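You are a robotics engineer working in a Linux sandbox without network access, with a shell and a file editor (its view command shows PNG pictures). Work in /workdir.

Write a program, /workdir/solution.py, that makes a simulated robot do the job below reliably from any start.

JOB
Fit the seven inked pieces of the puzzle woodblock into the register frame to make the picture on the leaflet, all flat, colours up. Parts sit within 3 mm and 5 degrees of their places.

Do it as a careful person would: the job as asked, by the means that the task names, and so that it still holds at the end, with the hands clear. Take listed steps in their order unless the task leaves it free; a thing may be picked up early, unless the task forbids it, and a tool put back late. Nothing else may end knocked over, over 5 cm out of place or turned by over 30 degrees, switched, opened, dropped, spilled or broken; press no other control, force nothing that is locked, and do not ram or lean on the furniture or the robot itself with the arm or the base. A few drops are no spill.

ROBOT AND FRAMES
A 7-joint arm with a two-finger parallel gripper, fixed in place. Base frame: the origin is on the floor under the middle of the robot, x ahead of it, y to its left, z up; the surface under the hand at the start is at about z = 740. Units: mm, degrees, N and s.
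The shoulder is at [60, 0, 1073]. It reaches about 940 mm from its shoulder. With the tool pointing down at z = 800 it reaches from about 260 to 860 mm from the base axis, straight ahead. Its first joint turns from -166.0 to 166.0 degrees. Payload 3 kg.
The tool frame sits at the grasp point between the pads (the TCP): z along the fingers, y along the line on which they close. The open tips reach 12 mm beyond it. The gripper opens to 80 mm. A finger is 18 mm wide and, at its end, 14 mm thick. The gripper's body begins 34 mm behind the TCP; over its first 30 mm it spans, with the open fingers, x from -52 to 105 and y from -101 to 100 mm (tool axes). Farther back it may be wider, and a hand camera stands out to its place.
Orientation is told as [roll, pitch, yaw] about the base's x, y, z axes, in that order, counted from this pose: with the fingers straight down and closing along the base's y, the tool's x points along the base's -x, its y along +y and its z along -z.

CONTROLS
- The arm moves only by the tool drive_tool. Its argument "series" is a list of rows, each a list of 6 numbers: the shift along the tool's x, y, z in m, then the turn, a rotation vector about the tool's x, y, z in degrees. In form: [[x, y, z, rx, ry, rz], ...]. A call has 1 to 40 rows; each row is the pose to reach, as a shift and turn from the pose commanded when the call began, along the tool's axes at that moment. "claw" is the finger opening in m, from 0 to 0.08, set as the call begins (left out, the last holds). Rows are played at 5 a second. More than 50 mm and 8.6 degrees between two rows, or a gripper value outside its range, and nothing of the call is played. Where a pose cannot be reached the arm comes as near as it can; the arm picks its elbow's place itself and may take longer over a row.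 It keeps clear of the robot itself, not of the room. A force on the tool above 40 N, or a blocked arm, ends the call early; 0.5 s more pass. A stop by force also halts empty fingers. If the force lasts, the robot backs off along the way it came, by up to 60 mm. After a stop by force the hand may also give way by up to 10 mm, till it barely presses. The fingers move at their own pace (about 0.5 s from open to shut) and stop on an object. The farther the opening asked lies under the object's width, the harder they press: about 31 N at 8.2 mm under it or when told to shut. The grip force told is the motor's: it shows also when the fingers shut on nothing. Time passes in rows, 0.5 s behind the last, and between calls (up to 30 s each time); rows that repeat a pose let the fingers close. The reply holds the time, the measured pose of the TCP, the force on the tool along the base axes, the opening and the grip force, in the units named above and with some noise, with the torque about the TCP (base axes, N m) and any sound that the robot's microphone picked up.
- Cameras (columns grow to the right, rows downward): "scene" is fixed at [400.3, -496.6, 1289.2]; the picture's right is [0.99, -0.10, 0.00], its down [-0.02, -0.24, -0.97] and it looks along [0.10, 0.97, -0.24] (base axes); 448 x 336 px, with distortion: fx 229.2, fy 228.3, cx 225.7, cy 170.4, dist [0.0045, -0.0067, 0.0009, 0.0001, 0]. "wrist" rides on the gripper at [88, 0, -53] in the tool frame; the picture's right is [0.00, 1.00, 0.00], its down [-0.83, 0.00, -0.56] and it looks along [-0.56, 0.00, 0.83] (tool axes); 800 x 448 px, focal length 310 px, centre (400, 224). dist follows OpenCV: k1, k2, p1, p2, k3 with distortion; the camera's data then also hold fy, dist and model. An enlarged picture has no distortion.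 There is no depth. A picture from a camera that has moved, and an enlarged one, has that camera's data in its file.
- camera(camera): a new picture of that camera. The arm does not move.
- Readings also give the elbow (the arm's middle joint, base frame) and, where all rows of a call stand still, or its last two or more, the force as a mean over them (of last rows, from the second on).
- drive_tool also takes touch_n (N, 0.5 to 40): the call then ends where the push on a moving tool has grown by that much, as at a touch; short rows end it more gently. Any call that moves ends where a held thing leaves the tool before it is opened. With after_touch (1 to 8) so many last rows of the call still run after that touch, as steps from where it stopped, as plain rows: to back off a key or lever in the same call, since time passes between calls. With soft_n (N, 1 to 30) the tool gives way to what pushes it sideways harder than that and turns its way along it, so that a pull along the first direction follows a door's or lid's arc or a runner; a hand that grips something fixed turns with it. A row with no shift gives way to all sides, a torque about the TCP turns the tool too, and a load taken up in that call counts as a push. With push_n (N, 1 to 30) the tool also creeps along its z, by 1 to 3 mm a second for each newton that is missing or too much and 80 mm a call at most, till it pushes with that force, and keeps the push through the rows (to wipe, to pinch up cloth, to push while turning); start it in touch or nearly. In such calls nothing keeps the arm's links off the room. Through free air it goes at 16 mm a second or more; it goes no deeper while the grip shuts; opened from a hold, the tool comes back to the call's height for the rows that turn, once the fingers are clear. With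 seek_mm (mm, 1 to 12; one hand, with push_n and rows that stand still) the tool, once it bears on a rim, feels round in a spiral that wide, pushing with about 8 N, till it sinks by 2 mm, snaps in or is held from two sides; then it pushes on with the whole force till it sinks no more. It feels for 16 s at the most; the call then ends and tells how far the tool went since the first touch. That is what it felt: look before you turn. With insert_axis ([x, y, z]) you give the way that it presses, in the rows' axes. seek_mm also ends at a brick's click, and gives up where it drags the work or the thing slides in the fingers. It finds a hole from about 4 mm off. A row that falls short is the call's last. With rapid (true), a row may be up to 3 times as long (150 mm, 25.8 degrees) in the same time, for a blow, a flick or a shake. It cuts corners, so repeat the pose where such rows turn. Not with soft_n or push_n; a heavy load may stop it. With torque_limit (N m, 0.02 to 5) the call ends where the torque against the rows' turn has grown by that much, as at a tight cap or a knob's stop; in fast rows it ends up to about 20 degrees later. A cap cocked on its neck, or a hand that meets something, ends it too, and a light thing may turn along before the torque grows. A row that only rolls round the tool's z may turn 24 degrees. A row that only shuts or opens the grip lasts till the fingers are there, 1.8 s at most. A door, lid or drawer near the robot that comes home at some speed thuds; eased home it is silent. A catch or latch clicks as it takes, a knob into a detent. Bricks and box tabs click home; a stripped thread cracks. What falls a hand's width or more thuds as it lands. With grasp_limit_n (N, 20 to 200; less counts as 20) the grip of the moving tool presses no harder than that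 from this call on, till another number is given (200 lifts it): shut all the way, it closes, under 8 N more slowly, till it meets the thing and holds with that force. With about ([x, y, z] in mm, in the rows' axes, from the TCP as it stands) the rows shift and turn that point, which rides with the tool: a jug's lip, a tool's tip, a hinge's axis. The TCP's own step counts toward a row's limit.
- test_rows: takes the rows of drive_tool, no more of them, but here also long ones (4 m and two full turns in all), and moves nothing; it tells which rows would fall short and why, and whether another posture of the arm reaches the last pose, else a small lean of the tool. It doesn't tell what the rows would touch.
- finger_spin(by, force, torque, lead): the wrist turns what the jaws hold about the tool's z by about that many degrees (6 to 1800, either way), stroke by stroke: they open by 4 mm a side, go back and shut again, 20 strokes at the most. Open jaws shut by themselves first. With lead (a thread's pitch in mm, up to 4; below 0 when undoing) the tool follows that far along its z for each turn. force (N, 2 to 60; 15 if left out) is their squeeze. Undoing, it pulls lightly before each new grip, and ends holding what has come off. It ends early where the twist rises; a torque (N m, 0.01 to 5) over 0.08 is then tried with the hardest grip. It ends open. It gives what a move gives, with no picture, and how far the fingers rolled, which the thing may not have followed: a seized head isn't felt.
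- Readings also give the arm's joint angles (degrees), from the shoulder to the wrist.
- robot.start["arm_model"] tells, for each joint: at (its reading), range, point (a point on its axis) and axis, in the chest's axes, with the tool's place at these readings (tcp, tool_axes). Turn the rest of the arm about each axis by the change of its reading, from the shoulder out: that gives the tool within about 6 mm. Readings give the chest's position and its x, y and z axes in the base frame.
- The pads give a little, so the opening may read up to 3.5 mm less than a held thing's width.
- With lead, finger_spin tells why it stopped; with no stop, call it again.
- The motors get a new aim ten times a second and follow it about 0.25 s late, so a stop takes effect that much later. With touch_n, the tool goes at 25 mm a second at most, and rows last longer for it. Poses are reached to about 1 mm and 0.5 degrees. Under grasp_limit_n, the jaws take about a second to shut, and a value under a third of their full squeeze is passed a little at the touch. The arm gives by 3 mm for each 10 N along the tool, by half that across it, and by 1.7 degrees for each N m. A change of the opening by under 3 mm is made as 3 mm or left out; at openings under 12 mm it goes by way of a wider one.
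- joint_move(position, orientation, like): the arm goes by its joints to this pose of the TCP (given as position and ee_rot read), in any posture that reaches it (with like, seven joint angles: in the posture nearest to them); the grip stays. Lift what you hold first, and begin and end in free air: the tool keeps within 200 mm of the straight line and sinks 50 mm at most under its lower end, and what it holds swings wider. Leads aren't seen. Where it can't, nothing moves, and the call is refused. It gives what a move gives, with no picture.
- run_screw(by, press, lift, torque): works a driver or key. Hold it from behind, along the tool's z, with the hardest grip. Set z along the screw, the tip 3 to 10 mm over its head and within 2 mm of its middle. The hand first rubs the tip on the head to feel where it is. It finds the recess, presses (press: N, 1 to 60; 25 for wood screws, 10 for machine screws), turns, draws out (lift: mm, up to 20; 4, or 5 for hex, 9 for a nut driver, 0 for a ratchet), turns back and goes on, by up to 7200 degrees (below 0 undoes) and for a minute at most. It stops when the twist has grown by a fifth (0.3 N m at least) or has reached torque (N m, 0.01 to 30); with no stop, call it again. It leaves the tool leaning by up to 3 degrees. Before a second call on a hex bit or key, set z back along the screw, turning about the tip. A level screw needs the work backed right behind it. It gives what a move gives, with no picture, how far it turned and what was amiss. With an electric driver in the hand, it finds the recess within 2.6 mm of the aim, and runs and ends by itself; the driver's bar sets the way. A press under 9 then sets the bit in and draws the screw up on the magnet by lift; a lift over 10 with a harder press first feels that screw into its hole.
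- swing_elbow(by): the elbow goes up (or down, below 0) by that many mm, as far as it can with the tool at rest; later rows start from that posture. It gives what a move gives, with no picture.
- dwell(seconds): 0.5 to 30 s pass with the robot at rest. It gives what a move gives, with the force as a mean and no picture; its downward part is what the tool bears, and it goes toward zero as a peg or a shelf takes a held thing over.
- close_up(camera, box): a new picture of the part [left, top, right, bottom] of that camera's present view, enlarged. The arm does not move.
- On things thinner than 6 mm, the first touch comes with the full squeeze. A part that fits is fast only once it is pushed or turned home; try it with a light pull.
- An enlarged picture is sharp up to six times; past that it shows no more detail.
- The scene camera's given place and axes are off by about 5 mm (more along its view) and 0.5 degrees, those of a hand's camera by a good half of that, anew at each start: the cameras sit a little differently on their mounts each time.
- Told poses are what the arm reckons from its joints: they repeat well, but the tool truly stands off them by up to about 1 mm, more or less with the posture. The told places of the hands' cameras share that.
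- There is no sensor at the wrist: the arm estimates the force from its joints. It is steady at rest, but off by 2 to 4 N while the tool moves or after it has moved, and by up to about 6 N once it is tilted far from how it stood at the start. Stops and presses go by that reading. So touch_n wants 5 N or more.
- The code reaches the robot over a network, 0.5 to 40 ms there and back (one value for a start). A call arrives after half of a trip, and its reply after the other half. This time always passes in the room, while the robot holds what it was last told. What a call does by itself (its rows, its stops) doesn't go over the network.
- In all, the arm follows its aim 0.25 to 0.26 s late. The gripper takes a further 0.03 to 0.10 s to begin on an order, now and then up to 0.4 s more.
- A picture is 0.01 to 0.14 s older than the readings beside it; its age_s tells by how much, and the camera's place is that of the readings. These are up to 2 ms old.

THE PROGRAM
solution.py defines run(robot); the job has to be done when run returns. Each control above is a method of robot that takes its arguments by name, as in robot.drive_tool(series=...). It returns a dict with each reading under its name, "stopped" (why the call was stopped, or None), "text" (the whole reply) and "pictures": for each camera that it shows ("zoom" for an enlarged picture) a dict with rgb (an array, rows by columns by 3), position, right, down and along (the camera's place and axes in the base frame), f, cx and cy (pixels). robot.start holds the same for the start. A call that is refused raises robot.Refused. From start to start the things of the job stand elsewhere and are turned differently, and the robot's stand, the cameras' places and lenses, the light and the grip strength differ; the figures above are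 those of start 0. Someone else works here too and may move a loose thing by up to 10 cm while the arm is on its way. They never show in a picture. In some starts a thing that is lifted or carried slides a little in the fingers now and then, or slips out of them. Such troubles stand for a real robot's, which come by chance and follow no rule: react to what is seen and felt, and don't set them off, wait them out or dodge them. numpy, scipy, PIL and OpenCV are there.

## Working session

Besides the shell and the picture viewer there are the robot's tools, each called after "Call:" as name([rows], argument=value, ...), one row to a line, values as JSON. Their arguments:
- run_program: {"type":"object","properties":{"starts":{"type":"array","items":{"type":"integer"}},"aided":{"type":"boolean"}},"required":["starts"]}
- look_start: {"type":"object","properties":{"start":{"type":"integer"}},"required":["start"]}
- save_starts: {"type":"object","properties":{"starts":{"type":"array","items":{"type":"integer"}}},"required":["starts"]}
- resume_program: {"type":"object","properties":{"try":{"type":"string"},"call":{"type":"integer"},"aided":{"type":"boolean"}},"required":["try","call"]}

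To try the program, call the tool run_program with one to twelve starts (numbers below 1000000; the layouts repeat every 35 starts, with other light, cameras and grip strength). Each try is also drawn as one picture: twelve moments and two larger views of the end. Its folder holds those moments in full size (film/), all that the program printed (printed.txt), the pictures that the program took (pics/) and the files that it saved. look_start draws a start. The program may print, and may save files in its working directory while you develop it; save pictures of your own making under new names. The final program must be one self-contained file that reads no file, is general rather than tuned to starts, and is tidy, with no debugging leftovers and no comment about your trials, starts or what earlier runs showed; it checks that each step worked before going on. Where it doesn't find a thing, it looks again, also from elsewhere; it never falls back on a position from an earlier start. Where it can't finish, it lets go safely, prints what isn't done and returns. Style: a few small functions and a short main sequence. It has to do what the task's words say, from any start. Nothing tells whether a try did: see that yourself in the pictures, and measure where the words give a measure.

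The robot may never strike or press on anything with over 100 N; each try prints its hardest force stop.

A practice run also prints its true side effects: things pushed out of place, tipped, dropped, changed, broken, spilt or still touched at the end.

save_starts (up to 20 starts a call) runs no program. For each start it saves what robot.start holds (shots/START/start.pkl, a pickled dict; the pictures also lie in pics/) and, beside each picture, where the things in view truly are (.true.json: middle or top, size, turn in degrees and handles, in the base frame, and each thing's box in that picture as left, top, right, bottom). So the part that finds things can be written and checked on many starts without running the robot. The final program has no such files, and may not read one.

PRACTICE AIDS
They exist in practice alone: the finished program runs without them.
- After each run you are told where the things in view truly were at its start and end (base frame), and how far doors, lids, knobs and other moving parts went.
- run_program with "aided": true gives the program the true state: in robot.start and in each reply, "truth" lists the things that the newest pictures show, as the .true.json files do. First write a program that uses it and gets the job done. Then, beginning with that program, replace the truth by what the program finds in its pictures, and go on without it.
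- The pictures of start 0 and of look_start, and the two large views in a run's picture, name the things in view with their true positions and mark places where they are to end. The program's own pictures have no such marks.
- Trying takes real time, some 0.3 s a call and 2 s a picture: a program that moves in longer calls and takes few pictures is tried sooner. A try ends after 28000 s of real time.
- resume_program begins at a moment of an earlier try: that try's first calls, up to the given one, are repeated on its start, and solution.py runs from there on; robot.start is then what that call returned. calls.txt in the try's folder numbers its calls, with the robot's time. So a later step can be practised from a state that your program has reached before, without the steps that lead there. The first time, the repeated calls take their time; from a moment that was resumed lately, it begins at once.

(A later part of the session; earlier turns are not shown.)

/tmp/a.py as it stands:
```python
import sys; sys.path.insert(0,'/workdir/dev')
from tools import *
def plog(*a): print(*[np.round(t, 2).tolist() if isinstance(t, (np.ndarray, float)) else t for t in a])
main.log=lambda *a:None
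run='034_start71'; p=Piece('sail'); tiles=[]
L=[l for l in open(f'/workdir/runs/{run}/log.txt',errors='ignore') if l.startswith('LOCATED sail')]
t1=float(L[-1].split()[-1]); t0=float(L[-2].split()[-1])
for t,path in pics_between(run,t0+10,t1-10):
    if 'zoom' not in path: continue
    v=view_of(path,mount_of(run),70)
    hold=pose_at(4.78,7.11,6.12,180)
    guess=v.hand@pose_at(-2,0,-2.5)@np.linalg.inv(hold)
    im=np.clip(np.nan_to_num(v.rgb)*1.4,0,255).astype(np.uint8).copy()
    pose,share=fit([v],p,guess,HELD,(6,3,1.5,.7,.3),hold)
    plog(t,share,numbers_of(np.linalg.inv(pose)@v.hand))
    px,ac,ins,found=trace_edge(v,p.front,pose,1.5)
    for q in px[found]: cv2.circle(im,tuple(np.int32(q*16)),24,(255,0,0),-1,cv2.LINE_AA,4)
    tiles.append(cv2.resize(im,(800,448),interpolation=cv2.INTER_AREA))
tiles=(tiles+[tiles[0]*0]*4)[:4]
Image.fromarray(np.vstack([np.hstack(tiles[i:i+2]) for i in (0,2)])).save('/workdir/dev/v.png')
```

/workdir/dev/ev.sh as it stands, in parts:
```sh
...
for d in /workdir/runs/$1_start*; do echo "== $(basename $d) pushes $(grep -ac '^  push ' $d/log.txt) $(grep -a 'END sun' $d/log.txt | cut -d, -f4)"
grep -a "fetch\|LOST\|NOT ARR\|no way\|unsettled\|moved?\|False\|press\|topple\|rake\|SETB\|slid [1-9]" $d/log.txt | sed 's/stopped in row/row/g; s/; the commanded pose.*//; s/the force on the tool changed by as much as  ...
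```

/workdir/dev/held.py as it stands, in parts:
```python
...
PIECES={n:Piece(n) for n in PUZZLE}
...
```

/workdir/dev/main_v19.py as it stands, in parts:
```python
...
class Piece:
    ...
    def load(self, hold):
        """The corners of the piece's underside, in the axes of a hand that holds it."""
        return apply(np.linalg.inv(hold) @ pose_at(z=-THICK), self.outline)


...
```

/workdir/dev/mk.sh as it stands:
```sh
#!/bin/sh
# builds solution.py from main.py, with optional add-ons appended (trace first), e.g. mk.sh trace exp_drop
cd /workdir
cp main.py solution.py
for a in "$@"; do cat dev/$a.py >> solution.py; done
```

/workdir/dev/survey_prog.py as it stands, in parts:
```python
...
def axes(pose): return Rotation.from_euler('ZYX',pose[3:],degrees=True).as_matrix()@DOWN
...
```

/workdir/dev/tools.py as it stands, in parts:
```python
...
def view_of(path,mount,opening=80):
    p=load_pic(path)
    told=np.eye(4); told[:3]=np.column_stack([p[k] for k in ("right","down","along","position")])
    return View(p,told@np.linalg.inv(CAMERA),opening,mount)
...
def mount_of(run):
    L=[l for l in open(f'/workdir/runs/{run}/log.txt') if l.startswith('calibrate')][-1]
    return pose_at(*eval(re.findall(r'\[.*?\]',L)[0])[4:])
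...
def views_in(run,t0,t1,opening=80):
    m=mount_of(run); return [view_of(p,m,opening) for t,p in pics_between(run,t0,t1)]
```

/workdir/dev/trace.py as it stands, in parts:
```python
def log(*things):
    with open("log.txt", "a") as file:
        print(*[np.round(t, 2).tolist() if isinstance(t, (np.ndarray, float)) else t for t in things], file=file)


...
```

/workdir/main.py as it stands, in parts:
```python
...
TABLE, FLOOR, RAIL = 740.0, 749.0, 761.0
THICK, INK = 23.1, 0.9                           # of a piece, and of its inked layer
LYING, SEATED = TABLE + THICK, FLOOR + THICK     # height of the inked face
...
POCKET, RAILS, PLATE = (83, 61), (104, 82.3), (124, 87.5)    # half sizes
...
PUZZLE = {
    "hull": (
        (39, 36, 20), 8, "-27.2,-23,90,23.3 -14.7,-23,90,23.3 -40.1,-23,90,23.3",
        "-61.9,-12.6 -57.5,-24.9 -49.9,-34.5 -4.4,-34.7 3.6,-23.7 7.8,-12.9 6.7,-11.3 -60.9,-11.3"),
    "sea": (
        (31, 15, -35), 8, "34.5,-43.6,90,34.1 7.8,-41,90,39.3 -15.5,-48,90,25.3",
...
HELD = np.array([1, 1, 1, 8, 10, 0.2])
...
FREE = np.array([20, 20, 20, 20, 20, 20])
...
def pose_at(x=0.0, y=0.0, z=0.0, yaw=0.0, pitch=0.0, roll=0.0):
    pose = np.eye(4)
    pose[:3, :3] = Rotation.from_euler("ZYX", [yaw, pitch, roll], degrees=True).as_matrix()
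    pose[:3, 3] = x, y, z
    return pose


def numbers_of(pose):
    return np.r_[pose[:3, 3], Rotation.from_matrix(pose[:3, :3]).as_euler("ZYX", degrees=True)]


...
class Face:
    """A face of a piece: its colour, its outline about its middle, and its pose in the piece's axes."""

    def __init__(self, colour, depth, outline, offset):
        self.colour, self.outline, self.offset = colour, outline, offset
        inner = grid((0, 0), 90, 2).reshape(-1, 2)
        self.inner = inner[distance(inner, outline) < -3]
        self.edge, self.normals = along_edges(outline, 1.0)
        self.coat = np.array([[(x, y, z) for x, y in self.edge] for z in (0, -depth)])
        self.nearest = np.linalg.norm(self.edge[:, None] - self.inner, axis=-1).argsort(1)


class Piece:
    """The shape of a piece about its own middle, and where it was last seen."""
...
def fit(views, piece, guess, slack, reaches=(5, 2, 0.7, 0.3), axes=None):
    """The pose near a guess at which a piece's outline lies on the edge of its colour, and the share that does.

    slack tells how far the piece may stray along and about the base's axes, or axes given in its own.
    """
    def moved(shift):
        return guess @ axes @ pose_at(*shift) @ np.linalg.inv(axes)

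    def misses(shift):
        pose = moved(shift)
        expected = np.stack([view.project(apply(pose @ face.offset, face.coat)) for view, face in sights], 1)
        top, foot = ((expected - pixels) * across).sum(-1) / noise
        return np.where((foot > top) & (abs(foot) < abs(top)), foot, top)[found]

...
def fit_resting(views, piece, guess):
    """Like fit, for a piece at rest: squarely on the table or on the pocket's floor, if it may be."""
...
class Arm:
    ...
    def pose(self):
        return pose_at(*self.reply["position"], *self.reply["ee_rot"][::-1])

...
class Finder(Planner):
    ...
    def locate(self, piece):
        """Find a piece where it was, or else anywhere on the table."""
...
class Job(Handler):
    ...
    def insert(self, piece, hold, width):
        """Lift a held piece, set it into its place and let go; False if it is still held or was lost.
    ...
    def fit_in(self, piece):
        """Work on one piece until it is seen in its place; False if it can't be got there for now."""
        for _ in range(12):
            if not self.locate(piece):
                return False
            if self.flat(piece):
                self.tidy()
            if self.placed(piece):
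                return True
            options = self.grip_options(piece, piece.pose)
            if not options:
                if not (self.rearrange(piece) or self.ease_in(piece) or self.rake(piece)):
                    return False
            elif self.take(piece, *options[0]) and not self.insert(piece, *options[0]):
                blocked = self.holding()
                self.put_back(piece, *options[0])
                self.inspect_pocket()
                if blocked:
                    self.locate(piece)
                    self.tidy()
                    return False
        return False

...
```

```bash
cd /workdir && sed -i "s/^HELD = .*/HELD = np.array([1.5, 1.5, 1.2, 8, 10, 0.2])/" main.py && cat > dev/t9.py <<'E'
import sys; sys.path.insert(0,'/workdir/dev')
from held import *
import main_v36 as old
OLD={n:old.Piece(n) for n in PUZZLE}
def one(d):
    run=os.path.basename(d); m=mount_of(run); L=open(d+'/log.txt',errors='ignore').readlines()
    frame=pose_at(*eval(re.findall(r'\[.*?\]',[l for l in L if l.startswith('FRAME')][-1])[0]))
    Z=sorted(glob.glob(d+'/pics/*_zoom.png'),key=lambda p:int(os.path.basename(p).split('_')[0]))[-2:]
    views=[view_of(z,m) for z in Z]; A=[];B=[]
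    for n,p in PIECES.items():
        place=frame@pose_at(*p.home,SEATED-RAIL)
        A.append([np.r_[numbers_of(np.linalg.inv(place)@r[0]),r[1]] for r in (old.fit_resting(views,OLD[n],place),fit_resting(views,p,place),old.fit(views,OLD[n],place,FREE),fit(views,p,place,FREE))])
        l=[l for l in L if l.startswith('LOCATED '+n)][0]; t=float(l.split()[-1]); pose=pose_at(*eval(re.findall(r'\[.*?\]',l)[0]))
        v=views_in(run,t-0.3,t+0.35)[:1]; pose[2,3]=LYING
        B.append([np.r_[numbers_of(np.linalg.inv(pose)@r[0]),r[1]] for r in (old.fit_resting(v,OLD[n],pose),fit_resting(v,p,pose),old.fit(v,OLD[n],pose,FREE),fit(v,p,pose,FREE))])
    return A,B
from multiprocessing import Pool
with Pool(2) as P: R=np.array(P.map(one,sorted(glob.glob('/workdir/runs/03[4-6]_start*'))))
for k,where in enumerate(('pocket','table')):
    print(where)
    for i,n in enumerate(PUZZLE):
        a=R[:,k,i]; a=a[(a[:,:,6]>0).all(1)]
        print(f'{n:9}',len(a),'diff rms',np.sqrt(((a[:,1]-a[:,0])**2).mean(0))[:4].round(2),'z rest',a[:,:2,2].mean(0).round(2),'z free',a[:,2:,2].mean(0).round(2),a[:,2:,2].std(0).round(2),'tilt',np.hypot(a[:,2:,4],a[:,2:,5]).mean(0).round(2),np.hypot(a[:,2:,4],a[:,2:,5]).max(0).round(1),'min share',a[:,:2,6].min(0).round(2))
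E
OMP_NUM_THREADS=1 python3 dev/t9.py
```

```text
pocket
hull      36 diff rms [0.07 0.1  0.16 0.16] z rest [0.21 0.34] z free [0.29 0.51] [0.21 0.23] tilt [0.67 0.78] [1.6 1.7] min share [0.84 0.91]
sea       36 diff rms [0.02 0.08 0.08 0.03] z rest [0.01 0.07] z free [0.02 0.1 ] [0.2  0.19] tilt [0.41 0.34] [0.8 0.6] min share [0.98 0.98]
headland  36 diff rms [0.05 0.21 0.13 0.14] z rest [0.24 0.3 ] z free [0.33 0.48] [0.2  0.22] tilt [1.45 0.71] [3.1 2.6] min share [0.81 0.86]
sail      36 diff rms [0.02 0.07 0.06 0.03] z rest [0.19 0.22] z free [0.23 0.36] [0.19 0.19] tilt [0.28 0.57] [0.9 1.2] min share [0.98 0.99]
sky       36 diff rms [0.03 0.05 0.04 0.05] z rest [0.13 0.16] z free [0.15 0.22] [0.21 0.22] tilt [0.25 0.28] [0.5 0.7] min share [0.93 0.94]
sun       36 diff rms [0.05 0.05 0.07 0.1 ] z rest [0.16 0.22] z free [0.17 0.3 ] [0.21 0.2 ] tilt [0.61 0.69] [1.1 1.4] min share [0.99 1.  ]
cloud     36 diff rms [0.17 0.16 0.07 0.15] z rest [0.08 0.06] z free [0.04 0.12] [0.25 0.23] tilt [0.5  0.39] [1.2 0.9] min share [0.87 0.93]
table
hull      36 diff rms [0.12 0.14 0.11 0.11] z rest [ 0.05 -0.03] z free [ 0.25 -0.06] [0.94 0.82] tilt [0.75 0.7 ] [1.7 1.6] min share [1. 1.]
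sea       36 diff rms [0.07 0.08 0.04 0.02] z rest [-0.08 -0.11] z free [-0.36 -0.39] [0.36 0.36] tilt [0.44 0.48] [0.8 1.3] min share [0.99 0.99]
headland  36 diff rms [0.17 0.24 0.17 0.08] z rest [ 0.12 -0.04] z free [0.27 0.05] [0.75 0.69] tilt [0.85 0.7 ] [1.7 1.7] min share [0.98 0.99]
sail      36 diff rms [0.34 0.29 0.27 0.05] z rest [0.49 0.22] z free [1.48 1.13] [0.52 0.57] tilt [0.51 0.61] [1.3 1.4] min share [1. 1.]
sky       36 diff rms [0.16 0.24 0.09 0.03] z rest [0.31 0.23] z free [0.84 0.68] [0.54 0.41] tilt [0.5  0.29] [1.  0.9] min share [0.99 0.99]
sun       36 diff rms [0.29 0.31 0.24 0.12] z rest [0.43 0.19] z free [1.69 1.46] [0.43 0.41] tilt [0.47 0.6 ] [1.  1.5] min share [1. 1.]
cloud     36 diff rms [0.19 0.16 0.14 0.06] z rest [0.2  0.08] z free [0.74 0.39] [0.8  0.73] tilt [0.46 0.47] [1.3 1.2] min share [0.97 0.97]
```

```bash
cd /workdir && python3 - <<'E'
s=open('main.py').read()
def rep(a,b):
    global s
    assert s.count(a)==1,a
    s=s.replace(a,b)
rep('''"""A face of a piece: its colour, its outline about its middle, and its pose in the piece's axes."""''',
    '''"""A face of a piece: its colour and how deep that goes, its outline, and its pose in the piece's axes."""''')
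rep('''    slack tells how far the piece may stray along and about the base's axes, or axes given in its own.
''','''    slack tells how far the piece may stray along and about the base's axes, or axes given in its own.
    Where a side shows, the light decides whether the colour ends at the top or at the foot of the inked layer.
''')
rep('''                if blocked:
                    self.locate(piece)''','''                if blocked:
                    piece.failed_holds.append((options[0][0], 0.15))
                    self.locate(piece)''')
open('main.py','w').write(s)
E
diff dev/main_v36.py main.py; awk 'length>120' main.py | wc -l; dev/mk.sh trace
```

```text
19c19
< THICK = 23.1
---
> THICK, INK = 23.1, 0.9                           # of a piece, and of its inked layer
79c79
< HELD = np.array([10, 2, 5, 8, 10, 0.2])
---
> HELD = np.array([1.5, 1.5, 1.2, 8, 10, 0.2])
200c200
<     """A face of a piece: its colour, its outline about its middle, and its pose in the piece's axes."""
---
>     """A face of a piece: its colour and how deep that goes, its outline, and its pose in the piece's axes."""
202c202
<     def __init__(self, colour, outline, offset):
---
>     def __init__(self, colour, depth, outline, offset):
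206a207
>         self.coat = np.array([[(x, y, z) for x, y in self.edge] for z in (0, -depth)])
222,223c223,224
<         self.front = Face(ink, self.outline, np.eye(4))
<         self.back = Face(BARE, self.outline[::-1] * [-1, 1], BACK)
---
>         self.front = Face(ink, INK, self.outline, np.eye(4))
>         self.back = Face(BARE, 0, self.outline[::-1] * [-1, 1], BACK)
477a479
>     Where a side shows, the light decides whether the colour ends at the top or at the foot of the inked layer.
484,485c486,488
<         expected = np.array([view.project(apply(pose @ face.offset, face.edge)) for view, face in sights])
<         return (((expected - pixels) * across).sum(-1) / noise)[found]
---
>         expected = np.stack([view.project(apply(pose @ face.offset, face.coat)) for view, face in sights], 1)
>         top, foot = ((expected - pixels) * across).sum(-1) / noise
>         return np.where((foot > top) & (abs(foot) < abs(top)), foot, top)[found]
1349c1352
<         fits = [fit([view], piece, guess, HELD, (6, 3, 1.5, 0.7, 0.3)[first:], hold) for first in (2, 1, 0)]
---
>         fits = [fit([view], piece, guess, HELD, (6, 3, 1.5, 0.8, 0.8)[first:], hold) for first in (2, 1, 0)]
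1471a1475
>                     piece.failed_holds.append((options[0][0], 0.15))
0
```

Call:
run_program(starts=[107,110,113,116,119,122,125,127,129,133,136,139])

```text
start 107: the program ran to its end; ended at 805 s after 492 calls; force stops 0; side effects: none; picture: runs/037_start107/film.png
truly, at the start (base frame, mm): sea piece middle [720.0, -43.0, 752.0], turned -6.0 degrees; hull piece middle [422.0, 218.0, 752.0], turned -17.0 degrees; sail piece middle [387.0, 103.0, 752.0], turned -26.0 degrees; headland piece middle [478.0, 553.0, 752.0], turned -121.0 degrees; sun piece middle [828.0, -151.0, 752.0], turned 44.0 degrees; sky piece middle [611.0, 414.0, 752.0], turned 35.0 degrees; cloud piece middle [677.0, 644.0, 752.0], turned 85.0 degrees
truly, at the end (base frame, mm): sea piece middle [554.0, 213.0, 761.0], turned -85.0 degrees; hull piece middle [569.0, 242.0, 761.0], turned -85.0 degrees; sail piece middle [616.0, 247.0, 761.0], turned -85.0 degrees; headland piece middle [594.0, 171.0, 761.0], turned -85.0 degrees; sun piece middle [619.0, 177.0, 761.0], turned -84.0 degrees; sky piece middle [623.0, 184.0, 761.0], turned -85.0 degrees; cloud piece middle [606.0, 270.0, 761.0], turned -85.0 degrees
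The hull slipped out of the fingers.
The hull slipped out of the fingers.
The sea slipped out of the fingers.
The sun didn't go in this time.
The sun slipped out of the fingers.
All seven pieces are in place.

start 110: the program ran to its end; ended at 664 s after 414 calls; force stops 0; side effects: none; picture: runs/037_start110/film.png
truly, at the start (base frame, mm): sea piece middle [294.0, -413.0, 752.0], turned -27.0 degrees; hull piece middle [495.0, -477.0, 752.0], turned 111.0 degrees; headland piece middle [467.0, -369.0, 752.0], turned 41.0 degrees; sky piece middle [577.0, -562.0, 752.0], turned -158.0 degrees; cloud piece middle [605.0, -367.0, 752.0], turned -162.0 degrees
truly, at the end (base frame, mm): sea piece middle [344.0, -589.0, 761.0], turned -141.0 degrees; hull piece middle [376.0, -586.0, 761.0], turned -142.0 degrees; sail piece middle [406.0, -623.0, 761.0], turned -141.0 degrees; headland piece middle [331.0, -645.0, 761.0], turned -141.0 degrees; sun piece middle [349.0, -663.0, 761.0], turned -142.0 degrees; sky piece middle [357.0, -662.0, 761.0], turned -141.0 degrees; cloud piece middle [421.0, -602.0, 761.0], turned -141.0 degrees
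The sun didn't go in this time.
The sun slipped out of the fingers.
All seven pieces are in place.

start 113: the program ran to its end; ended at 500 s after 308 calls; force stops 0; side effects: none; picture: runs/037_start113/film.png
truly, at the start (base frame, mm): sea piece middle [649.0, -298.0, 752.0], turned 93.0 degrees; hull piece middle [765.0, -2.0, 752.0], turned 75.0 degrees; sail piece middle [744.0, -213.0, 752.0], turned 48.0 degrees; headland piece middle [415.0, 35.0, 752.0], turned -29.0 degrees; sun piece middle [548.0, -151.0, 752.0], turned 43.0 degrees; sky piece middle [579.0, 277.0, 752.0], turned 98.0 degrees; cloud piece middle [703.0, 304.0, 752.0], turned -67.0 degrees
truly, at the end (base frame, mm): sea piece middle [559.0, 45.0, 761.0], turned -85.0 degrees; hull piece middle [575.0, 74.0, 761.0], turned -85.0 degrees; sail piece middle [622.0, 79.0, 761.0], turned -85.0 degrees; headland piece middle [599.0, 4.0, 761.0], turned -85.0 degrees; sun piece middle [625.0, 8.0, 761.0], turned -86.0 degrees; sky piece middle [628.0, 16.0, 761.0], turned -85.0 degrees; cloud piece middle [613.0, 102.0, 761.0], turned -85.0 degrees
All seven pieces are in place.

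start 116: the program ran to its end; ended at 544 s after 336 calls; force stops 0; side effects: none; picture: runs/037_start116/film.png
truly, at the start (base frame, mm): sea piece middle [577.0, 164.0, 752.0], turned -27.0 degrees; sail piece middle [653.0, 553.0, 752.0], turned -88.0 degrees; sun piece middle [665.0, 235.0, 752.0], turned 72.0 degrees
truly, at the end (base frame, mm): sea piece middle [521.0, 417.0, 761.0], turned -45.0 degrees; hull piece middle [515.0, 448.0, 761.0], turned -45.0 degrees; sail piece middle [548.0, 482.0, 761.0], turned -45.0 degrees; headland piece middle [577.0, 410.0, 761.0], turned -45.0 degrees; sun piece middle [596.0, 430.0, 761.0], turned -46.0 degrees; sky piece middle [593.0, 438.0, 761.0], turned -45.0 degrees; cloud piece middle [526.0, 495.0, 761.0], turned -46.0 degrees
The headland slipped out of the fingers.
All seven pieces are in place.

start 119: the program ran to its end; ended at 589 s after 374 calls; force stops 0; side effects: none; picture: runs/037_start119/film.png
truly, at the start (base frame, mm): sea piece middle [716.0, 83.0, 752.0], turned -80.0 degrees; hull piece middle [584.0, 573.0, 752.0], turned 49.0 degrees; sail piece middle [416.0, 240.0, 752.0], turned 84.0 degrees; headland piece middle [467.0, 648.0, 752.0], turned 2.0 degrees; sun piece middle [555.0, 185.0, 752.0], turned 23.0 degrees; sky piece middle [177.0, 620.0, 752.0], turned -100.0 degrees; cloud piece middle [430.0, 791.0, 752.0], turned 163.0 degrees
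truly, at the end (base frame, mm): sea piece middle [521.0, 363.0, 761.0], turned -45.0 degrees; hull piece middle [515.0, 395.0, 761.0], turned -44.0 degrees; sail piece middle [548.0, 430.0, 761.0], turned -44.0 degrees; headland piece middle [578.0, 357.0, 761.0], turned -45.0 degrees; sun piece middle [595.0, 377.0, 761.0], turned -47.0 degrees; sky piece middle [594.0, 384.0, 761.0], turned -45.0 degrees; cloud piece middle [525.0, 442.0, 761.0], turned -45.0 degrees
The headland slipped out of the fingers.
The cloud slipped out of the fingers.
All seven pieces are in place.

start 122: the program ran to its end; ended at 412 s after 267 calls; force stops 0; side effects: none; picture: runs/037_start122/film.png
truly, at the start (base frame, mm): sea piece middle [506.0, -275.0, 752.0], turned 176.0 degrees; hull piece middle [697.0, 167.0, 752.0], turned -96.0 degrees; sail piece middle [440.0, -56.0, 752.0], turned -134.0 degrees; headland piece middle [696.0, 262.0, 752.0], turned -130.0 degrees; sun piece middle [686.0, -240.0, 752.0], turned -142.0 degrees; sky piece middle [535.0, 288.0, 752.0], turned -62.0 degrees; cloud piece middle [620.0, 424.0, 752.0], turned 68.0 degrees
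truly, at the end (base frame, mm): sea piece middle [581.0, -7.0, 761.0], turned -91.0 degrees; hull piece middle [599.0, 19.0, 761.0], turned -91.0 degrees; sail piece middle [646.0, 20.0, 761.0], turned -91.0 degrees; headland piece middle [615.0, -53.0, 761.0], turned -92.0 degrees; sun piece middle [642.0, -50.0, 761.0], turned -89.0 degrees; sky piece middle [646.0, -44.0, 761.0], turned -91.0 degrees; cloud piece middle [640.0, 44.0, 761.0], turned -91.0 degrees
All seven pieces are in place.

start 125: the program ran to its end; ended at 493 s after 307 calls; force stops 0; side effects: none; picture: runs/037_start125/film.png
truly, at the start (base frame, mm): sea piece middle [510.0, -42.0, 752.0], turned 96.0 degrees; hull piece middle [442.0, 148.0, 752.0], turned 26.0 degrees; sail piece middle [825.0, -15.0, 752.0], turned 157.0 degrees; headland piece middle [505.0, 391.0, 752.0], turned -50.0 degrees; sun piece middle [786.0, 100.0, 752.0], turned -172.0 degrees; sky piece middle [681.0, 536.0, 752.0], turned -170.0 degrees; cloud piece middle [525.0, 583.0, 752.0], turned -144.0 degrees
truly, at the end (base frame, mm): sea piece middle [582.0, 191.0, 761.0], turned -86.0 degrees; hull piece middle [598.0, 219.0, 761.0], turned -86.0 degrees; sail piece middle [646.0, 223.0, 761.0], turned -86.0 degrees; headland piece middle [621.0, 149.0, 761.0], turned -86.0 degrees; sun piece middle [647.0, 152.0, 761.0], turned -86.0 degrees; sky piece middle [651.0, 160.0, 761.0], turned -86.0 degrees; cloud piece middle [637.0, 247.0, 761.0], turned -87.0 degrees
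All seven pieces are in place.

start 127: the program ran to its end; ended at 485 s after 305 calls; force stops 0; side effects: none; picture: runs/037_start127/film.png
truly, at the start (base frame, mm): sea piece middle [431.0, 73.0, 752.0], turned 112.0 degrees; hull piece middle [765.0, 117.0, 752.0], turned -121.0 degrees; sail piece middle [769.0, 29.0, 752.0], turned 95.0 degrees; headland piece middle [569.0, 520.0, 752.0], turned -6.0 degrees; sun piece middle [795.0, -167.0, 752.0], turned 73.0 degrees; sky piece middle [671.0, 361.0, 752.0], turned 23.0 degrees; cloud piece middle [758.0, 242.0, 752.0], turned -14.0 degrees
truly, at the end (base frame, mm): sea piece middle [574.0, 118.0, 761.0], turned -84.0 degrees; hull piece middle [589.0, 146.0, 761.0], turned -84.0 degrees; sail piece middle [636.0, 152.0, 761.0], turned -83.0 degrees; headland piece middle [615.0, 78.0, 761.0], turned -83.0 degrees; sun piece middle [640.0, 83.0, 761.0], turned -84.0 degrees; sky piece middle [643.0, 89.0, 761.0], turned -84.0 degrees; cloud piece middle [627.0, 176.0, 761.0], turned -84.0 degrees
All seven pieces are in place.

start 129: the program ran to its end; ended at 550 s after 339 calls; force stops 0; side effects: none; picture: runs/037_start129/film.png
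truly, at the start (base frame, mm): sea piece middle [371.0, 206.0, 752.0], turned -65.0 degrees; hull piece middle [402.0, 610.0, 752.0], turned 128.0 degrees; sail piece middle [658.0, 217.0, 752.0], turned -143.0 degrees; headland piece middle [406.0, 727.0, 752.0], turned -102.0 degrees; sun piece middle [367.0, 362.0, 752.0], turned -61.0 degrees; sky piece middle [576.0, 610.0, 752.0], turned 145.0 degrees; cloud piece middle [328.0, 559.0, 752.0], turned 93.0 degrees
truly, at the end (base frame, mm): sea piece middle [498.0, 405.0, 761.0], turned -48.0 degrees; hull piece middle [494.0, 437.0, 761.0], turned -49.0 degrees; sail piece middle [529.0, 469.0, 761.0], turned -49.0 degrees; headland piece middle [554.0, 395.0, 761.0], turned -49.0 degrees; sun piece middle [573.0, 414.0, 761.0], turned -49.0 degrees; sky piece middle [571.0, 422.0, 761.0], turned -49.0 degrees; cloud piece middle [507.0, 482.0, 761.0], turned -50.0 degrees
The sail slipped out of the fingers.
The sky didn't go in this time.
All seven pieces are in place.

start 133: the program ran to its end; ended at 462 s after 286 calls; force stops 0; side effects: none; picture: runs/037_start133/film.png
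truly, at the start (base frame, mm): sea piece middle [189.0, -808.0, 752.0], turned 113.0 degrees; hull piece middle [531.0, -244.0, 752.0], turned 52.0 degrees; sail piece middle [221.0, -436.0, 752.0], turned 144.0 degrees; headland piece middle [336.0, -289.0, 752.0], turned -2.0 degrees; sun piece middle [385.0, -673.0, 752.0], turned -24.0 degrees; sky piece middle [618.0, -343.0, 752.0], turned 45.0 degrees; cloud piece middle [460.0, -130.0, 752.0], turned 101.0 degrees
truly, at the end (base frame, mm): sea piece middle [391.0, -451.0, 761.0], turned -130.0 degrees; hull piece middle [422.0, -442.0, 761.0], turned -131.0 degrees; sail piece middle [459.0, -472.0, 761.0], turned -130.0 degrees; headland piece middle [390.0, -508.0, 761.0], turned -130.0 degrees; sun piece middle [411.0, -525.0, 761.0], turned -130.0 degrees; sky piece middle [418.0, -522.0, 761.0], turned -130.0 degrees; cloud piece middle [470.0, -448.0, 761.0], turned -130.0 degrees
All seven pieces are in place.

start 136: the program ran to its end; ended at 609 s after 379 calls; force stops 0; side effects: none; picture: runs/037_start136/film.png
truly, at the start (base frame, mm): sea piece middle [517.0, 538.0, 752.0], turned -66.0 degrees; hull piece middle [828.0, 243.0, 752.0], turned 115.0 degrees; sail piece middle [655.0, 396.0, 752.0], turned -64.0 degrees; headland piece middle [790.0, -177.0, 752.0], turned -51.0 degrees; sun piece middle [570.0, 181.0, 752.0], turned 144.0 degrees; sky piece middle [611.0, -143.0, 752.0], turned -78.0 degrees; cloud piece middle [730.0, -309.0, 752.0], turned -56.0 degrees; leaflet middle [389.0, 141.0, 873.0], turned 93.0 degrees; relief ink tin middle [328.0, -218.0, 767.0], turned 112.0 degrees
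truly, at the end (base frame, mm): sea piece middle [728.0, 157.0, 761.0], turned 90.0 degrees; hull piece middle [710.0, 130.0, 761.0], turned 90.0 degrees; sail piece middle [663.0, 130.0, 761.0], turned 89.0 degrees; headland piece middle [693.0, 202.0, 761.0], turned 89.0 degrees; sun piece middle [668.0, 201.0, 761.0], turned 89.0 degrees; sky piece middle [663.0, 194.0, 761.0], turned 90.0 degrees; cloud piece middle [670.0, 105.0, 761.0], turned 89.0 degrees; leaflet middle [389.0, 141.0, 873.0], turned 93.0 degrees
All seven pieces are in place.

start 139: the program ran to its end; ended at 579 s after 363 calls; force stops 0; side effects: none; picture: runs/037_start139/film.png
truly, at the start (base frame, mm): sea piece middle [328.0, -532.0, 752.0], turned -161.0 degrees; hull piece middle [577.0, -146.0, 752.0], turned 36.0 degrees; sail piece middle [417.0, -666.0, 752.0], turned -132.0 degrees; headland piece middle [486.0, 17.0, 752.0], turned 17.0 degrees; sun piece middle [324.0, -381.0, 752.0], turned 84.0 degrees; sky piece middle [600.0, -443.0, 752.0], turned 174.0 degrees; cloud piece middle [707.0, -227.0, 752.0], turned -51.0 degrees
truly, at the end (base frame, mm): sea piece middle [477.0, -311.0, 761.0], turned -131.0 degrees; hull piece middle [508.0, -302.0, 761.0], turned -131.0 degrees; sail piece middle [545.0, -332.0, 761.0], turned -131.0 degrees; headland piece middle [475.0, -368.0, 761.0], turned -131.0 degrees; sun piece middle [497.0, -383.0, 761.0], turned -131.0 degrees; sky piece middle [504.0, -381.0, 761.0], turned -131.0 degrees; cloud piece middle [555.0, -309.0, 761.0], turned -131.0 degrees
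The headland slipped out of the fingers.
The sail slipped out of the fingers.
All seven pieces are in place.
```

```bash
cd /workdir && for r in 107 110 129; do echo "=== $r"; f=runs/037_start$r/log.txt; n=$(grep -an "SETBACK" $f | head -1 | cut -d: -f1); s=$(head -$n $f | grep -an "  take" | tail -1 | cut -d: -f1); sed -n "$((s-2)),\$p" $f | grep -av "   fit" | head -28 | sed 's/stopped in row/row/g; s/; the commanded pose.*//; s/the force on the tool changed by as much as was asked/TOUCH/g' | cut -c1-170; done
```

```text
=== 107
LOCATED sun [828.31, -150.84, 763.33, 44.02, -0.01, -0.01] offset [344.8, 177.71, -8.71, 128.73, -0.01, -0.01] t 535.3
  take sun True 34.7 35.8
  hold [0.43, 1.03, 8.06, 7.22, 0.01, -0.05]
  shift 769.1 [-1.07, -0.67] 0.17
  hold [1.14, 0.85, 7.51, 6.93, 0.87, -0.11]
  shift 758.0 [-1.1, -0.67] 0.17
  NOT ARRIVED [619.84, 176.76, 797.21, -77.49, 0.01, -0.05] [0.56, -0.26, 5.29, -0.11, 0.09, -0.05] row 8: TOUCH
   lower [0.56, -0.26, 5.29, -0.11, 0.09, -0.05] [-1.4, 0.4, -0.6]
  pocket
LOCATED sun [788.1, -143.52, 763.3, 44.22, -0.0, -0.0] offset [333.81, 138.35, -8.74, 128.92, -0.0, -0.0] t 607.3
  push  [610.64, 281.08, 776.05, 89.3, 0.0, 0.0] [610.59, 276.71, 776.05, 89.3, 0.0, 0.0]
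  pocket
SETBACK sun
LOCATED sun [788.17, -143.49, 763.32, 44.29, -0.01, -0.01] offset [333.78, 138.41, -8.72, 129.0, -0.01, -0.01] t 638.1
  take sun True 34.7 35.8
  NOT ARRIVED [620.58, 176.19, 810.15, -77.7, 0.0, 0.0] [121.02, -192.69, -1.15, 83.1, -0.2, -0.1] row 10: the held thing left the tool
  LOST sun [741.6, -16.5, 809.0] 654.3
  pocket
LOCATED sun [745.86, -74.89, 763.13, 2.96, 0.0, 0.01] offset [261.57, 102.62, -8.92, 87.66, 0.0, 0.01] t 674.5
  take sun True 34.7 35.8
  hold [-0.11, 0.94, 7.58, -173.33, 0.14, 0.04]
  shift 769.1 [-0.9, -0.5] 0.37
  hold [0.04, 0.96, 7.61, -173.16, 0.08, 0.07]
  shift 758.0 [-0.77, -0.43] 0.35
   lower [-0.18, 0.36, -0.22, -0.17, 0.06, 0.16] [0.1, -0.8, 0.3]
   lower [0.24, 0.28, 0.38, -0.17, -0.04, 0.06] [-0.2, -0.5, -0.9]
   lower [-0.26, -0.12, 0.35, -0.17, 0.06, 0.06] [0.0, -1.3, 0.5]
  pocket
=== 110
LOCATED sun [175.91, -640.59, 763.2, -54.49, -0.0, 0.01] offset [120.41, -127.97, -9.03, 86.68, -0.0, 0.01] t 385.9
  take sun True 35.0 35.8
  hold [0.19, 0.98, 7.95, 6.69, 0.23, -0.04]
  shift 769.1 [-1.17, -1.07] 0.33
  hold [0.11, 1.11, 7.9, 6.72, 0.25, -0.06]
  shift 758.0 [-1.1, -1.0] 0.35
   lower [0.24, 0.29, 0.13, 0.08, -0.13, 0.04] [-2.2, 0.8, 0.5]
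   lower [0.15, 0.49, -0.07, 0.08, -0.13, 0.04] [-1.7, 0.0, 0.4]
  NOT ARRIVED [350.65, -664.19, 784.76, -134.48, 0.23, -0.04] [0.65, 0.39, 0.14, 0.08, -0.13, 0.04] row 10: TOUCH
   lower [0.65, 0.39, 0.14, 0.08, -0.13, 0.04] [-0.6, -0.2, 2.5]
  pocket
LOCATED sun [176.62, -640.28, 763.13, -54.4, 0.01, 0.01] offset [119.67, -127.77, -9.1, 86.77, 0.01, 0.01] t 441.5
SETBACK sun
LOCATED sun [176.49, -640.36, 763.19, -54.37, 0.0, 0.01] offset [119.82, -127.79, -9.04, 86.79, 0.0, 0.01] t 445.2
  take sun True 34.6 35.8
  NOT ARRIVED [350.62, -665.59, 810.33, -134.17, 0.0, 0.0] [-102.42, 15.79, -0.83, 51.27, 0.1, -0.1] row 7: the held thing left the tool
  LOST sun [248.2, -649.8, 809.5] 457.9
  pocket
   body sun 0.58 [108.46, -575.31, 758.19]
LOCATED sun [108.46, -575.31, 758.19, -45.49, 0.35, 90.17] offset [132.03, -221.12, -14.04, 95.68, 0.35, 90.17] t 504.2
  fetch sun up -0.0 -> 0.97 [110.04, -574.1, 763.21, 44.51, -25.17, -0.0] -> [179.53, -547.25, 766.39, 89.51, 50.0, 0.0] 40.96
  take sun True 39.9 40.96
LOCATED sun [176.12, -544.17, 763.25, -7.43, -0.0, -0.0] offset [59.79, -202.95, -8.97, 133.74, -0.0, -0.0] t 549.0
  take sun True 35.0 35.8
  hold [-0.1, 0.61, 7.92, -172.99, -0.02, 0.01]
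  shift 769.1 [-0.87, -1.07] 0.34
  hold [-0.63, 0.86, 7.44, -172.75, 1.13, 0.02]
  shift 758.0 [-0.77, -1.0] 0.33
=== 129
LOCATED sky [574.47, 599.63, 763.37, 145.4, 0.01, -0.03] offset [-128.21, 109.29, -8.95, -166.04, 0.01, -0.03] t 312.1
  take sky True 21.7 22.4
  hold [10.07, 14.7, 4.29, 0.22, 0.07, -0.0]
  shift 769.1 [2.43, 3.3] 2.01
  hold [10.23, 14.3, 4.28, 0.23, -0.03, 0.02]
   lower [-0.35, -0.32, 0.39, -0.05, -0.17, 0.1] [0.1, -0.4, 1.0]
   lower [0.22, 0.08, -0.21, -0.05, -0.17, 0.1] [-0.1, -0.2, 0.8]
  NOT ARRIVED [594.08, 433.42, 776.61, -48.35, 0.07, -0.0] [0.12, 0.08, 9.59, -0.05, -0.17, 0.1] row 9: TOUCH
   lower [0.12, 0.08, 9.59, -0.05, -0.17, 0.1] [-1.3, 1.0, 1.0]
  pocket
LOCATED sky [480.67, 616.91, 763.58, -170.15, 0.05, -0.03] offset [-203.24, 50.4, -8.74, -121.59, 0.05, -0.03] t 382.9
SETBACK sky
LOCATED sky [480.51, 616.67, 763.51, -170.17, 0.04, -0.03] offset [-203.17, 50.12, -8.81, -121.61, 0.04, -0.03] t 386.7
  take sky True 21.7 22.4
  hold [10.8, 14.07, 4.43, 179.3, 0.11, -0.0]
  shift 769.1 [1.27, 3.4] 2.5
  hold [10.77, 14.13, 4.49, 179.22, 0.07, 0.03]
   lower [0.34, 0.1, -0.25, 0.07, -0.01, 0.2] [0.6, -0.4, 1.6]
   lower [0.1, -0.18, 0.15, 0.07, -0.01, 0.2] [0.2, 0.2, 1.4]
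   lower [0.3, 0.32, 0.65, 0.07, -0.01, 0.1] [-0.3, 0.6, 3.4]
  pocket
LOCATED sky [576.16, 431.77, 772.82, -48.41, -0.0, 0.05] offset [-1.25, -0.53, 0.5, 0.16, -0.0, 0.05] t 436.5
LOCATED sun [367.61, 362.22, 763.33, -60.12, 0.0, 0.02] offset [-97.3, -188.08, -8.99, -11.55, 0.0, 0.02] t 442.9
  take sun True 34.4 35.8
  hold [-0.02, 0.85, 7.59, -173.18, 0.23, -0.1]
  shift 769.1 [-1.07, -0.4] 0.41
  hold [0.11, 0.84, 7.76, -173.25, 0.24, -0.17]
  shift 758.0 [-1.0, -0.33] 0.39
```

```bash
cd /workdir && cat > dev/land.py <<'E'
import glob,re,sys,numpy as np
sys.path.insert(0,'/workdir')
from main import *
from collections import defaultdict
P={n:Piece(n) for n in PUZZLE}
for pat in sys.argv[1:]:
    G=defaultdict(list); pushes=[]
    for f in sorted(glob.glob(f'/workdir/runs/{pat}_start*/log.txt')):
        name=hold=None; low=0; L=open(f,errors='ignore').readlines(); pushes.append(sum(l.startswith('  push ') for l in L))
        for l in L:
            m=re.findall(r'\[.*?\]',l)
            if l.startswith('  take'): name=l.split()[1]; hold=None; low=0
            elif l.startswith('  hold') and m: hold=eval(m[0])
            elif l.startswith('LOCATED') and hold and l.split()[1]==name:
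                off=np.array(eval(m[1]))
                if abs(off[:3]).max()<12:
                    w=(P[name].outline+P[name].home)/POCKET; rest=0.7*((w.min(0)<-.99)*1-(w.max(0)>.99))
                    G[name,abs(hold[3])>90].append([*(off[:2]-rest),off[3]])
                hold=None
    print(pat,'pushes',np.mean(pushes))
    for k in sorted(G):
        a=np.array(G[k]); print(f'  {k[0]:9}{k[1]!s:6}',len(a),np.median(a,0).round(2),a.std(0).round(2))
E
python3 dev/land.py '03[4-6]' 037
```

```text
03[4-6] pushes 2.9166666666666665
  cloud    False  15 [ 0.34  0.25 -0.37] [0.62 0.54 0.53]
  cloud    True   21 [-0.41  0.49 -0.31] [0.73 0.5  0.43]
  headland False  21 [0.07 0.24 0.15] [0.89 0.86 1.14]
  headland True   15 [-0.67  0.4   0.14] [0.85 0.97 0.89]
  hull     False  19 [0.38 0.11 0.19] [0.52 0.35 0.21]
  hull     True   17 [ 0.09  0.16 -0.24] [0.35 0.46 0.1 ]
  sail     False  15 [ 1.2  -0.49 -0.14] [2.24 0.67 0.61]
  sail     True   21 [-2.33  0.04  0.9 ] [2.84 0.46 1.07]
  sea      False  23 [-0.03  0.05 -0.27] [0.38 0.35 0.17]
  sea      True   13 [-0.41  0.    0.12] [0.42 0.51 0.18]
  sky      False  23 [0.48 0.04 0.  ] [0.36 0.44 0.14]
  sky      True   13 [ 0.04 -0.08  0.01] [0.34 0.31 0.14]
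  sun      False  28 [ 0.04 -0.3   0.38] [0.47 0.54 0.84]
  sun      True   8 [-0.79 -0.43  0.17] [0.63 0.3  0.88]
037 pushes 1.4166666666666667
  cloud    False  6 [-0.45  0.96 -0.25] [0.43 0.22 0.36]
  cloud    True   6 [-1.02  0.66 -0.08] [0.34 0.5  0.3 ]
  headland False  6 [-0.03  0.71  0.99] [0.57 1.3  0.77]
  headland True   6 [0.46 0.24 0.04] [0.31 0.33 0.56]
  hull     False  9 [-0.18  0.5  -0.02] [0.39 0.31 0.23]
  hull     True   3 [ 0.36 -0.34 -0.33] [0.25 0.68 0.24]
  sail     False  5 [-0.19  0.83  0.38] [2.28 0.45 0.92]
  sail     True   7 [ 0.22 -0.49 -0.11] [1.83 0.88 0.48]
  sea      False  3 [-0.15  0.07  0.  ] [0.35 0.7  0.21]
  sea      True   9 [-0.24  0.17  0.01] [0.32 0.45 0.18]
  sky      False  4 [ 0.18  0.23 -0.08] [0.39 0.19 0.07]
  sky      True   8 [-0.21 -0.06  0.01] [0.34 0.39 0.16]
  sun      False  7 [-0.49 -0.52 -0.38] [0.66 0.46 0.49]
  sun      True   5 [-0.64 -0.55 -0.09] [0.45 0.79 0.83]
```

```bash
cd /workdir && cat > dev/sun.py <<'E'
import glob,re,sys,numpy as np
for pat in sys.argv[1:]:
    A=[]
    for f in sorted(glob.glob(f'/workdir/runs/{pat}_start*/log.txt')):
        name=hold=None
        for l in open(f,errors='ignore'):
            m=re.findall(r'\[.*?\]',l)
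            if l.startswith('  take'): name=l.split()[1]; hold=None; sky=head=None; sh=None
            elif name!='sun': continue
            elif l.startswith('  hold') and m and hold is None: hold=eval(m[0])
            elif l.startswith('   fit sky 1') and sky is None: sky=eval(m[0])
            elif l.startswith('   fit headland 1') and head is None: head=eval(m[0])
            elif l.startswith('  shift 758') : sh=[*eval(m[0]),float(l.split()[-1])]
            elif l.startswith('LOCATED sun') and hold and sh:
                off=np.array(eval(m[1])); A.append([abs(hold[3])>90,*hold[:2],*sky[:2],*head[:2],*sh,*(off[:2] if abs(off[0])<9 else (np.nan,np.nan))]); hold=None
    print(pat,'flip hold_xy sky_xy head_xy shift_xy room land_xy'); A=np.array(A,float); A=A[A[:,0].argsort()]
    np.set_printoptions(suppress=True,linewidth=150); print(A.round(2))
E
python3 dev/sun.py 036 037
```

```text
036 flip hold_xy sky_xy head_xy shift_xy room land_xy
[[ 0.    1.52  1.05  0.07  0.15 -0.14  0.13  0.   -0.13  0.4   0.15 -0.37]
 [ 0.    1.48  1.43 -0.19 -0.69  0.14 -0.66 -0.37 -0.67  0.4   0.15 -0.33]
 [ 0.    0.79  0.95 -0.5   0.08 -0.44  0.1  -0.43 -0.47  0.4   0.04 -0.89]
 [ 0.    1.59  1.25  0.03 -0.19  0.19 -0.11 -0.3  -0.47  0.4   0.65 -0.3 ]
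 [ 0.    1.17  0.91 -0.75 -0.12 -0.8  -0.13 -1.33 -0.67  0.44 -0.69 -0.56]
 [ 0.    1.89  1.41 -0.25 -0.36 -0.26 -0.43  0.    0.    0.52  0.27  0.24]
 [ 0.    0.77  1.07 -0.28  0.46 -0.57  0.55 -0.23 -0.23  0.41  0.59 -1.01]
 [ 0.    1.08  1.14 -0.3  -0.34 -0.68 -0.22 -0.47 -0.57  0.42 -0.22 -0.31]
 [ 0.    1.8   1.11  0.08  0.21  0.14  0.14 -0.7  -0.1   0.4  -0.02  0.47]
 [ 0.    1.    1.04 -0.33 -0.25 -0.74 -0.21 -0.43 -0.8   0.4   1.05 -0.38]
 [ 1.   -1.06  0.87  0.21  0.26  0.32  0.58  0.57 -0.23  0.41  0.63 -0.01]
 [ 1.   -0.67  1.2   0.2   0.03  0.21  0.27 -0.33 -1.    0.4  -0.71 -0.7 ]]
037 flip hold_xy sky_xy head_xy shift_xy room land_xy
[[ 0.    0.43  1.03 -0.04  0.01  0.08  0.21 -1.1  -0.67  0.17   nan   nan]
 [ 0.    0.19  0.98  0.08 -0.23 -0.05 -0.26 -1.1  -1.    0.35   nan   nan]
 [ 0.    0.25  0.88  0.11  0.11  0.12 -0.04 -0.47 -0.33  0.44  0.32 -0.52]
 [ 0.    0.55  1.32  0.06 -0.18  0.06 -0.32 -0.23 -0.1   0.46 -0.66  0.51]
 [ 0.   -0.25  1.2  -0.44 -0.23 -0.42 -0.17 -1.   -0.37  0.41 -0.49 -0.61]
 [ 0.    0.58  1.25 -0.19 -0.02 -0.08 -0.13 -1.13 -0.33  0.26 -1.48 -0.41]
 [ 0.    0.09  1.22 -0.61 -0.39 -0.5  -0.27 -0.13 -0.57  0.42  0.66  0.31]
 [ 0.    0.32  1.03 -0.04  0.02  0.33  0.32 -0.43 -0.77  0.4  -0.83 -0.68]
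 [ 0.    0.94  1.26 -0.02 -0.6  -0.46 -0.5  -0.37 -0.77  0.43 -0.28 -0.66]
 [ 1.   -0.1   0.67  0.5   0.29  0.37  0.53 -0.03 -0.1   0.4  -1.02 -0.86]
 [ 1.   -0.11  0.94  0.59 -0.16  0.62  0.08 -0.77 -0.43  0.35 -1.57 -0.55]
 [ 1.   -0.1   0.61  0.63 -0.12  0.58  0.18 -0.77 -1.    0.33 -0.64 -1.69]
 [ 1.   -0.02  0.85  0.41 -0.23  0.14 -0.04 -1.   -0.33  0.39 -0.51  0.72]
 [ 1.   -0.52  0.89 -0.05 -0.23 -0.06 -0.01 -0.13 -0.1   0.42 -0.27 -0.15]]
```

```bash
cd /workdir && cat > dev/t10.py <<'E'
import glob,re,sys,pickle,numpy as np
for pat in sys.argv[1:]:
    D=[]
    for f in sorted(glob.glob(f'/workdir/runs/{pat}_start*/log.txt')):
        seq=[]
        for l in open(f,errors='ignore'):
            m=re.findall(r'\[.*?\]',l)
            if l.startswith('  take'): seq=[]
            elif l.startswith('  hold') and m:
                seq.append(eval(m[0]))
                if len(seq)==2: D.append(np.subtract(*seq))
    D=np.array(D); D[:,3]=(D[:,3]+180)%360-180; print(pat,len(D),'robust sd',(1.48*np.median(abs(D),0)).round(2),'90%',np.percentile(abs(D),90,axis=0).round(2))
C=pickle.load(open('/workdir/dev/held.pkl','rb')); R=pickle.load(open('/workdir/dev/held_d2.pkl','rb'))
D=np.array([R[a[1]]-R[b[1]] for a,b in zip(C,C[1:]) if a[0]==b[0] and a[2:5]==b[2:5]])
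print('offline',len(D),'robust sd',(1.48*np.median(abs(D),0)).round(2),'90%',np.percentile(abs(D),90,axis=0).round(2))
E
python3 dev/t10.py 036 037
cp solution.py /tmp/keep.py
cat > solution.py <<'E'
import numpy as np
def run(robot):
    def show(r):
        p = list(r["pictures"].values())[-1] if r.get("pictures") else None
        print(r.get("time_s"), r.get("position"), r.get("ee_rot"), list(r.get("pictures", {})), p and p["position"])
    show(robot.start)
    for s in (1, -1):
        show(robot.drive_tool(series=[[0.005*i*s, 0.005*i*s, 0.008*i*s, 0, 0, 0] for i in (1, 2, 3, 3)]))
        r = robot.close_up(camera="wrist", box=[100, 100, 400, 268]); show(r)
        show(robot.camera(camera="wrist"))
        show(robot.camera(camera="wrist"))
        show(robot.dwell(seconds=0.5))
        show(robot.dwell(seconds=0.5))
        show(robot.camera(camera="wrist"))
    print(list(r))
    raise RuntimeError("probe only")
E
```

```text
036 85 robust sd [0.27 0.27 0.24 0.07 0.06 0.07] 90% [0.49 0.38 0.48 0.25 0.17 0.15]
037 87 robust sd [0.19 0.19 0.27 0.07 0.07 0.04] 90% [0.4  0.35 0.46 0.19 0.48 0.09]
offline 206 robust sd [0.05 0.02 0.04 0.05 0.04 0.01] 90% [0.26 0.03 0.14 0.12 0.14 0.04]
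```

Call:
resume_program(try="037_start129", call=1)

```text
start 129: the program crashed; ended at 11 s after 14 calls; force stops 0; side effects: none; picture: runs/038_start129/film.png
truly, at the start (base frame, mm): sea piece middle [371.0, 206.0, 752.0], turned -65.0 degrees; hull piece middle [402.0, 610.0, 752.0], turned 128.0 degrees; sail piece middle [658.0, 217.0, 752.0], turned -143.0 degrees; headland piece middle [406.0, 727.0, 752.0], turned -102.0 degrees; sun piece middle [367.0, 362.0, 752.0], turned -61.0 degrees; sky piece middle [576.0, 610.0, 752.0], turned 145.0 degrees; cloud piece middle [328.0, 559.0, 752.0], turned 93.0 degrees
truly, at the end (base frame, mm): sea piece middle [371.0, 206.0, 752.0], turned -65.0 degrees; hull piece middle [402.0, 610.0, 752.0], turned 128.0 degrees; sail piece middle [658.0, 217.0, 752.0], turned -143.0 degrees; headland piece middle [406.0, 727.0, 752.0], turned -102.0 degrees; sun piece middle [367.0, 362.0, 752.0], turned -61.0 degrees; sky piece middle [576.0, 610.0, 752.0], turned 145.0 degrees; cloud piece middle [328.0, 559.0, 752.0], turned 93.0 degrees
3.7 [207.6, 404.0, 1130.1] [0.0, 8.2, 70.2] [] None
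5.0 [186.8, 392.1, 1108.2] [0.0, 8.1, 70.1] [] None
None None None ['zoom'] [ 161.   319.3 1174.9]
None None None ['wrist'] [ 161.   319.3 1174.9]
None None None ['wrist'] [ 161.   319.3 1174.9]
6.2 [186.8, 392.1, 1108.2] [0.0, 8.2, 70.1] [] None
7.2 [186.8, 392.1, 1108.2] [0.0, 8.2, 70.1] [] None
None None None ['wrist'] [ 161.   319.3 1175. ]
8.6 [207.3, 404.3, 1129.6] [0.0, 8.2, 70.1] [] None
None None None ['zoom'] [ 181.4  331.7 1196.5]
None None None ['wrist'] [ 181.4  331.7 1196.5]
None None None ['wrist'] [ 181.4  331.7 1196.5]
9.7 [207.2, 404.3, 1129.6] [0.0, 8.2, 70.1] [] None
10.7 [207.2, 404.3, 1129.6] [0.0, 8.2, 70.1] [] None
None None None ['wrist'] [ 181.3  331.7 1196.5]
['stopped', 'text', '2.67 times; it has an f, cx and cy of its own', 'pictures']
Traceback (most recent call last):
  File "solution.py", line 16, in run
    raise RuntimeError("probe only")
RuntimeError: probe only
```

```bash
cd /workdir && cat > solution.py <<'E'
import numpy as np
def run(robot):
    def show(tag, r):
        p = robot.camera(camera="wrist")["pictures"]["wrist"]
        R = np.array([p[k] for k in ("right", "down", "along")])
        print(tag, r["position"], r["ee_rot"], (R @ (np.array(r["position"]) - p["position"])).round(2))
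    for v in ([1, 0, 0, 0], [-1, 0, 0, 0], [0, 1, 0, 0], [0, -1, 0, 0], [0, 0, 1, 0], [0, 0, -1, 0], [0, 0, 0, 1], [0, 0, 0, -1]):
        show(v, robot.drive_tool(series=[[0.01*i*v[0], 0.01*i*v[1], 0.01*i*v[2], 0, 0, 7*i*v[3]] for i in (1, 2, 3, 3)]))
        show("   rest", robot.dwell(seconds=0.5))
    raise RuntimeError("probe only")
E
```

```text
(no output)
```

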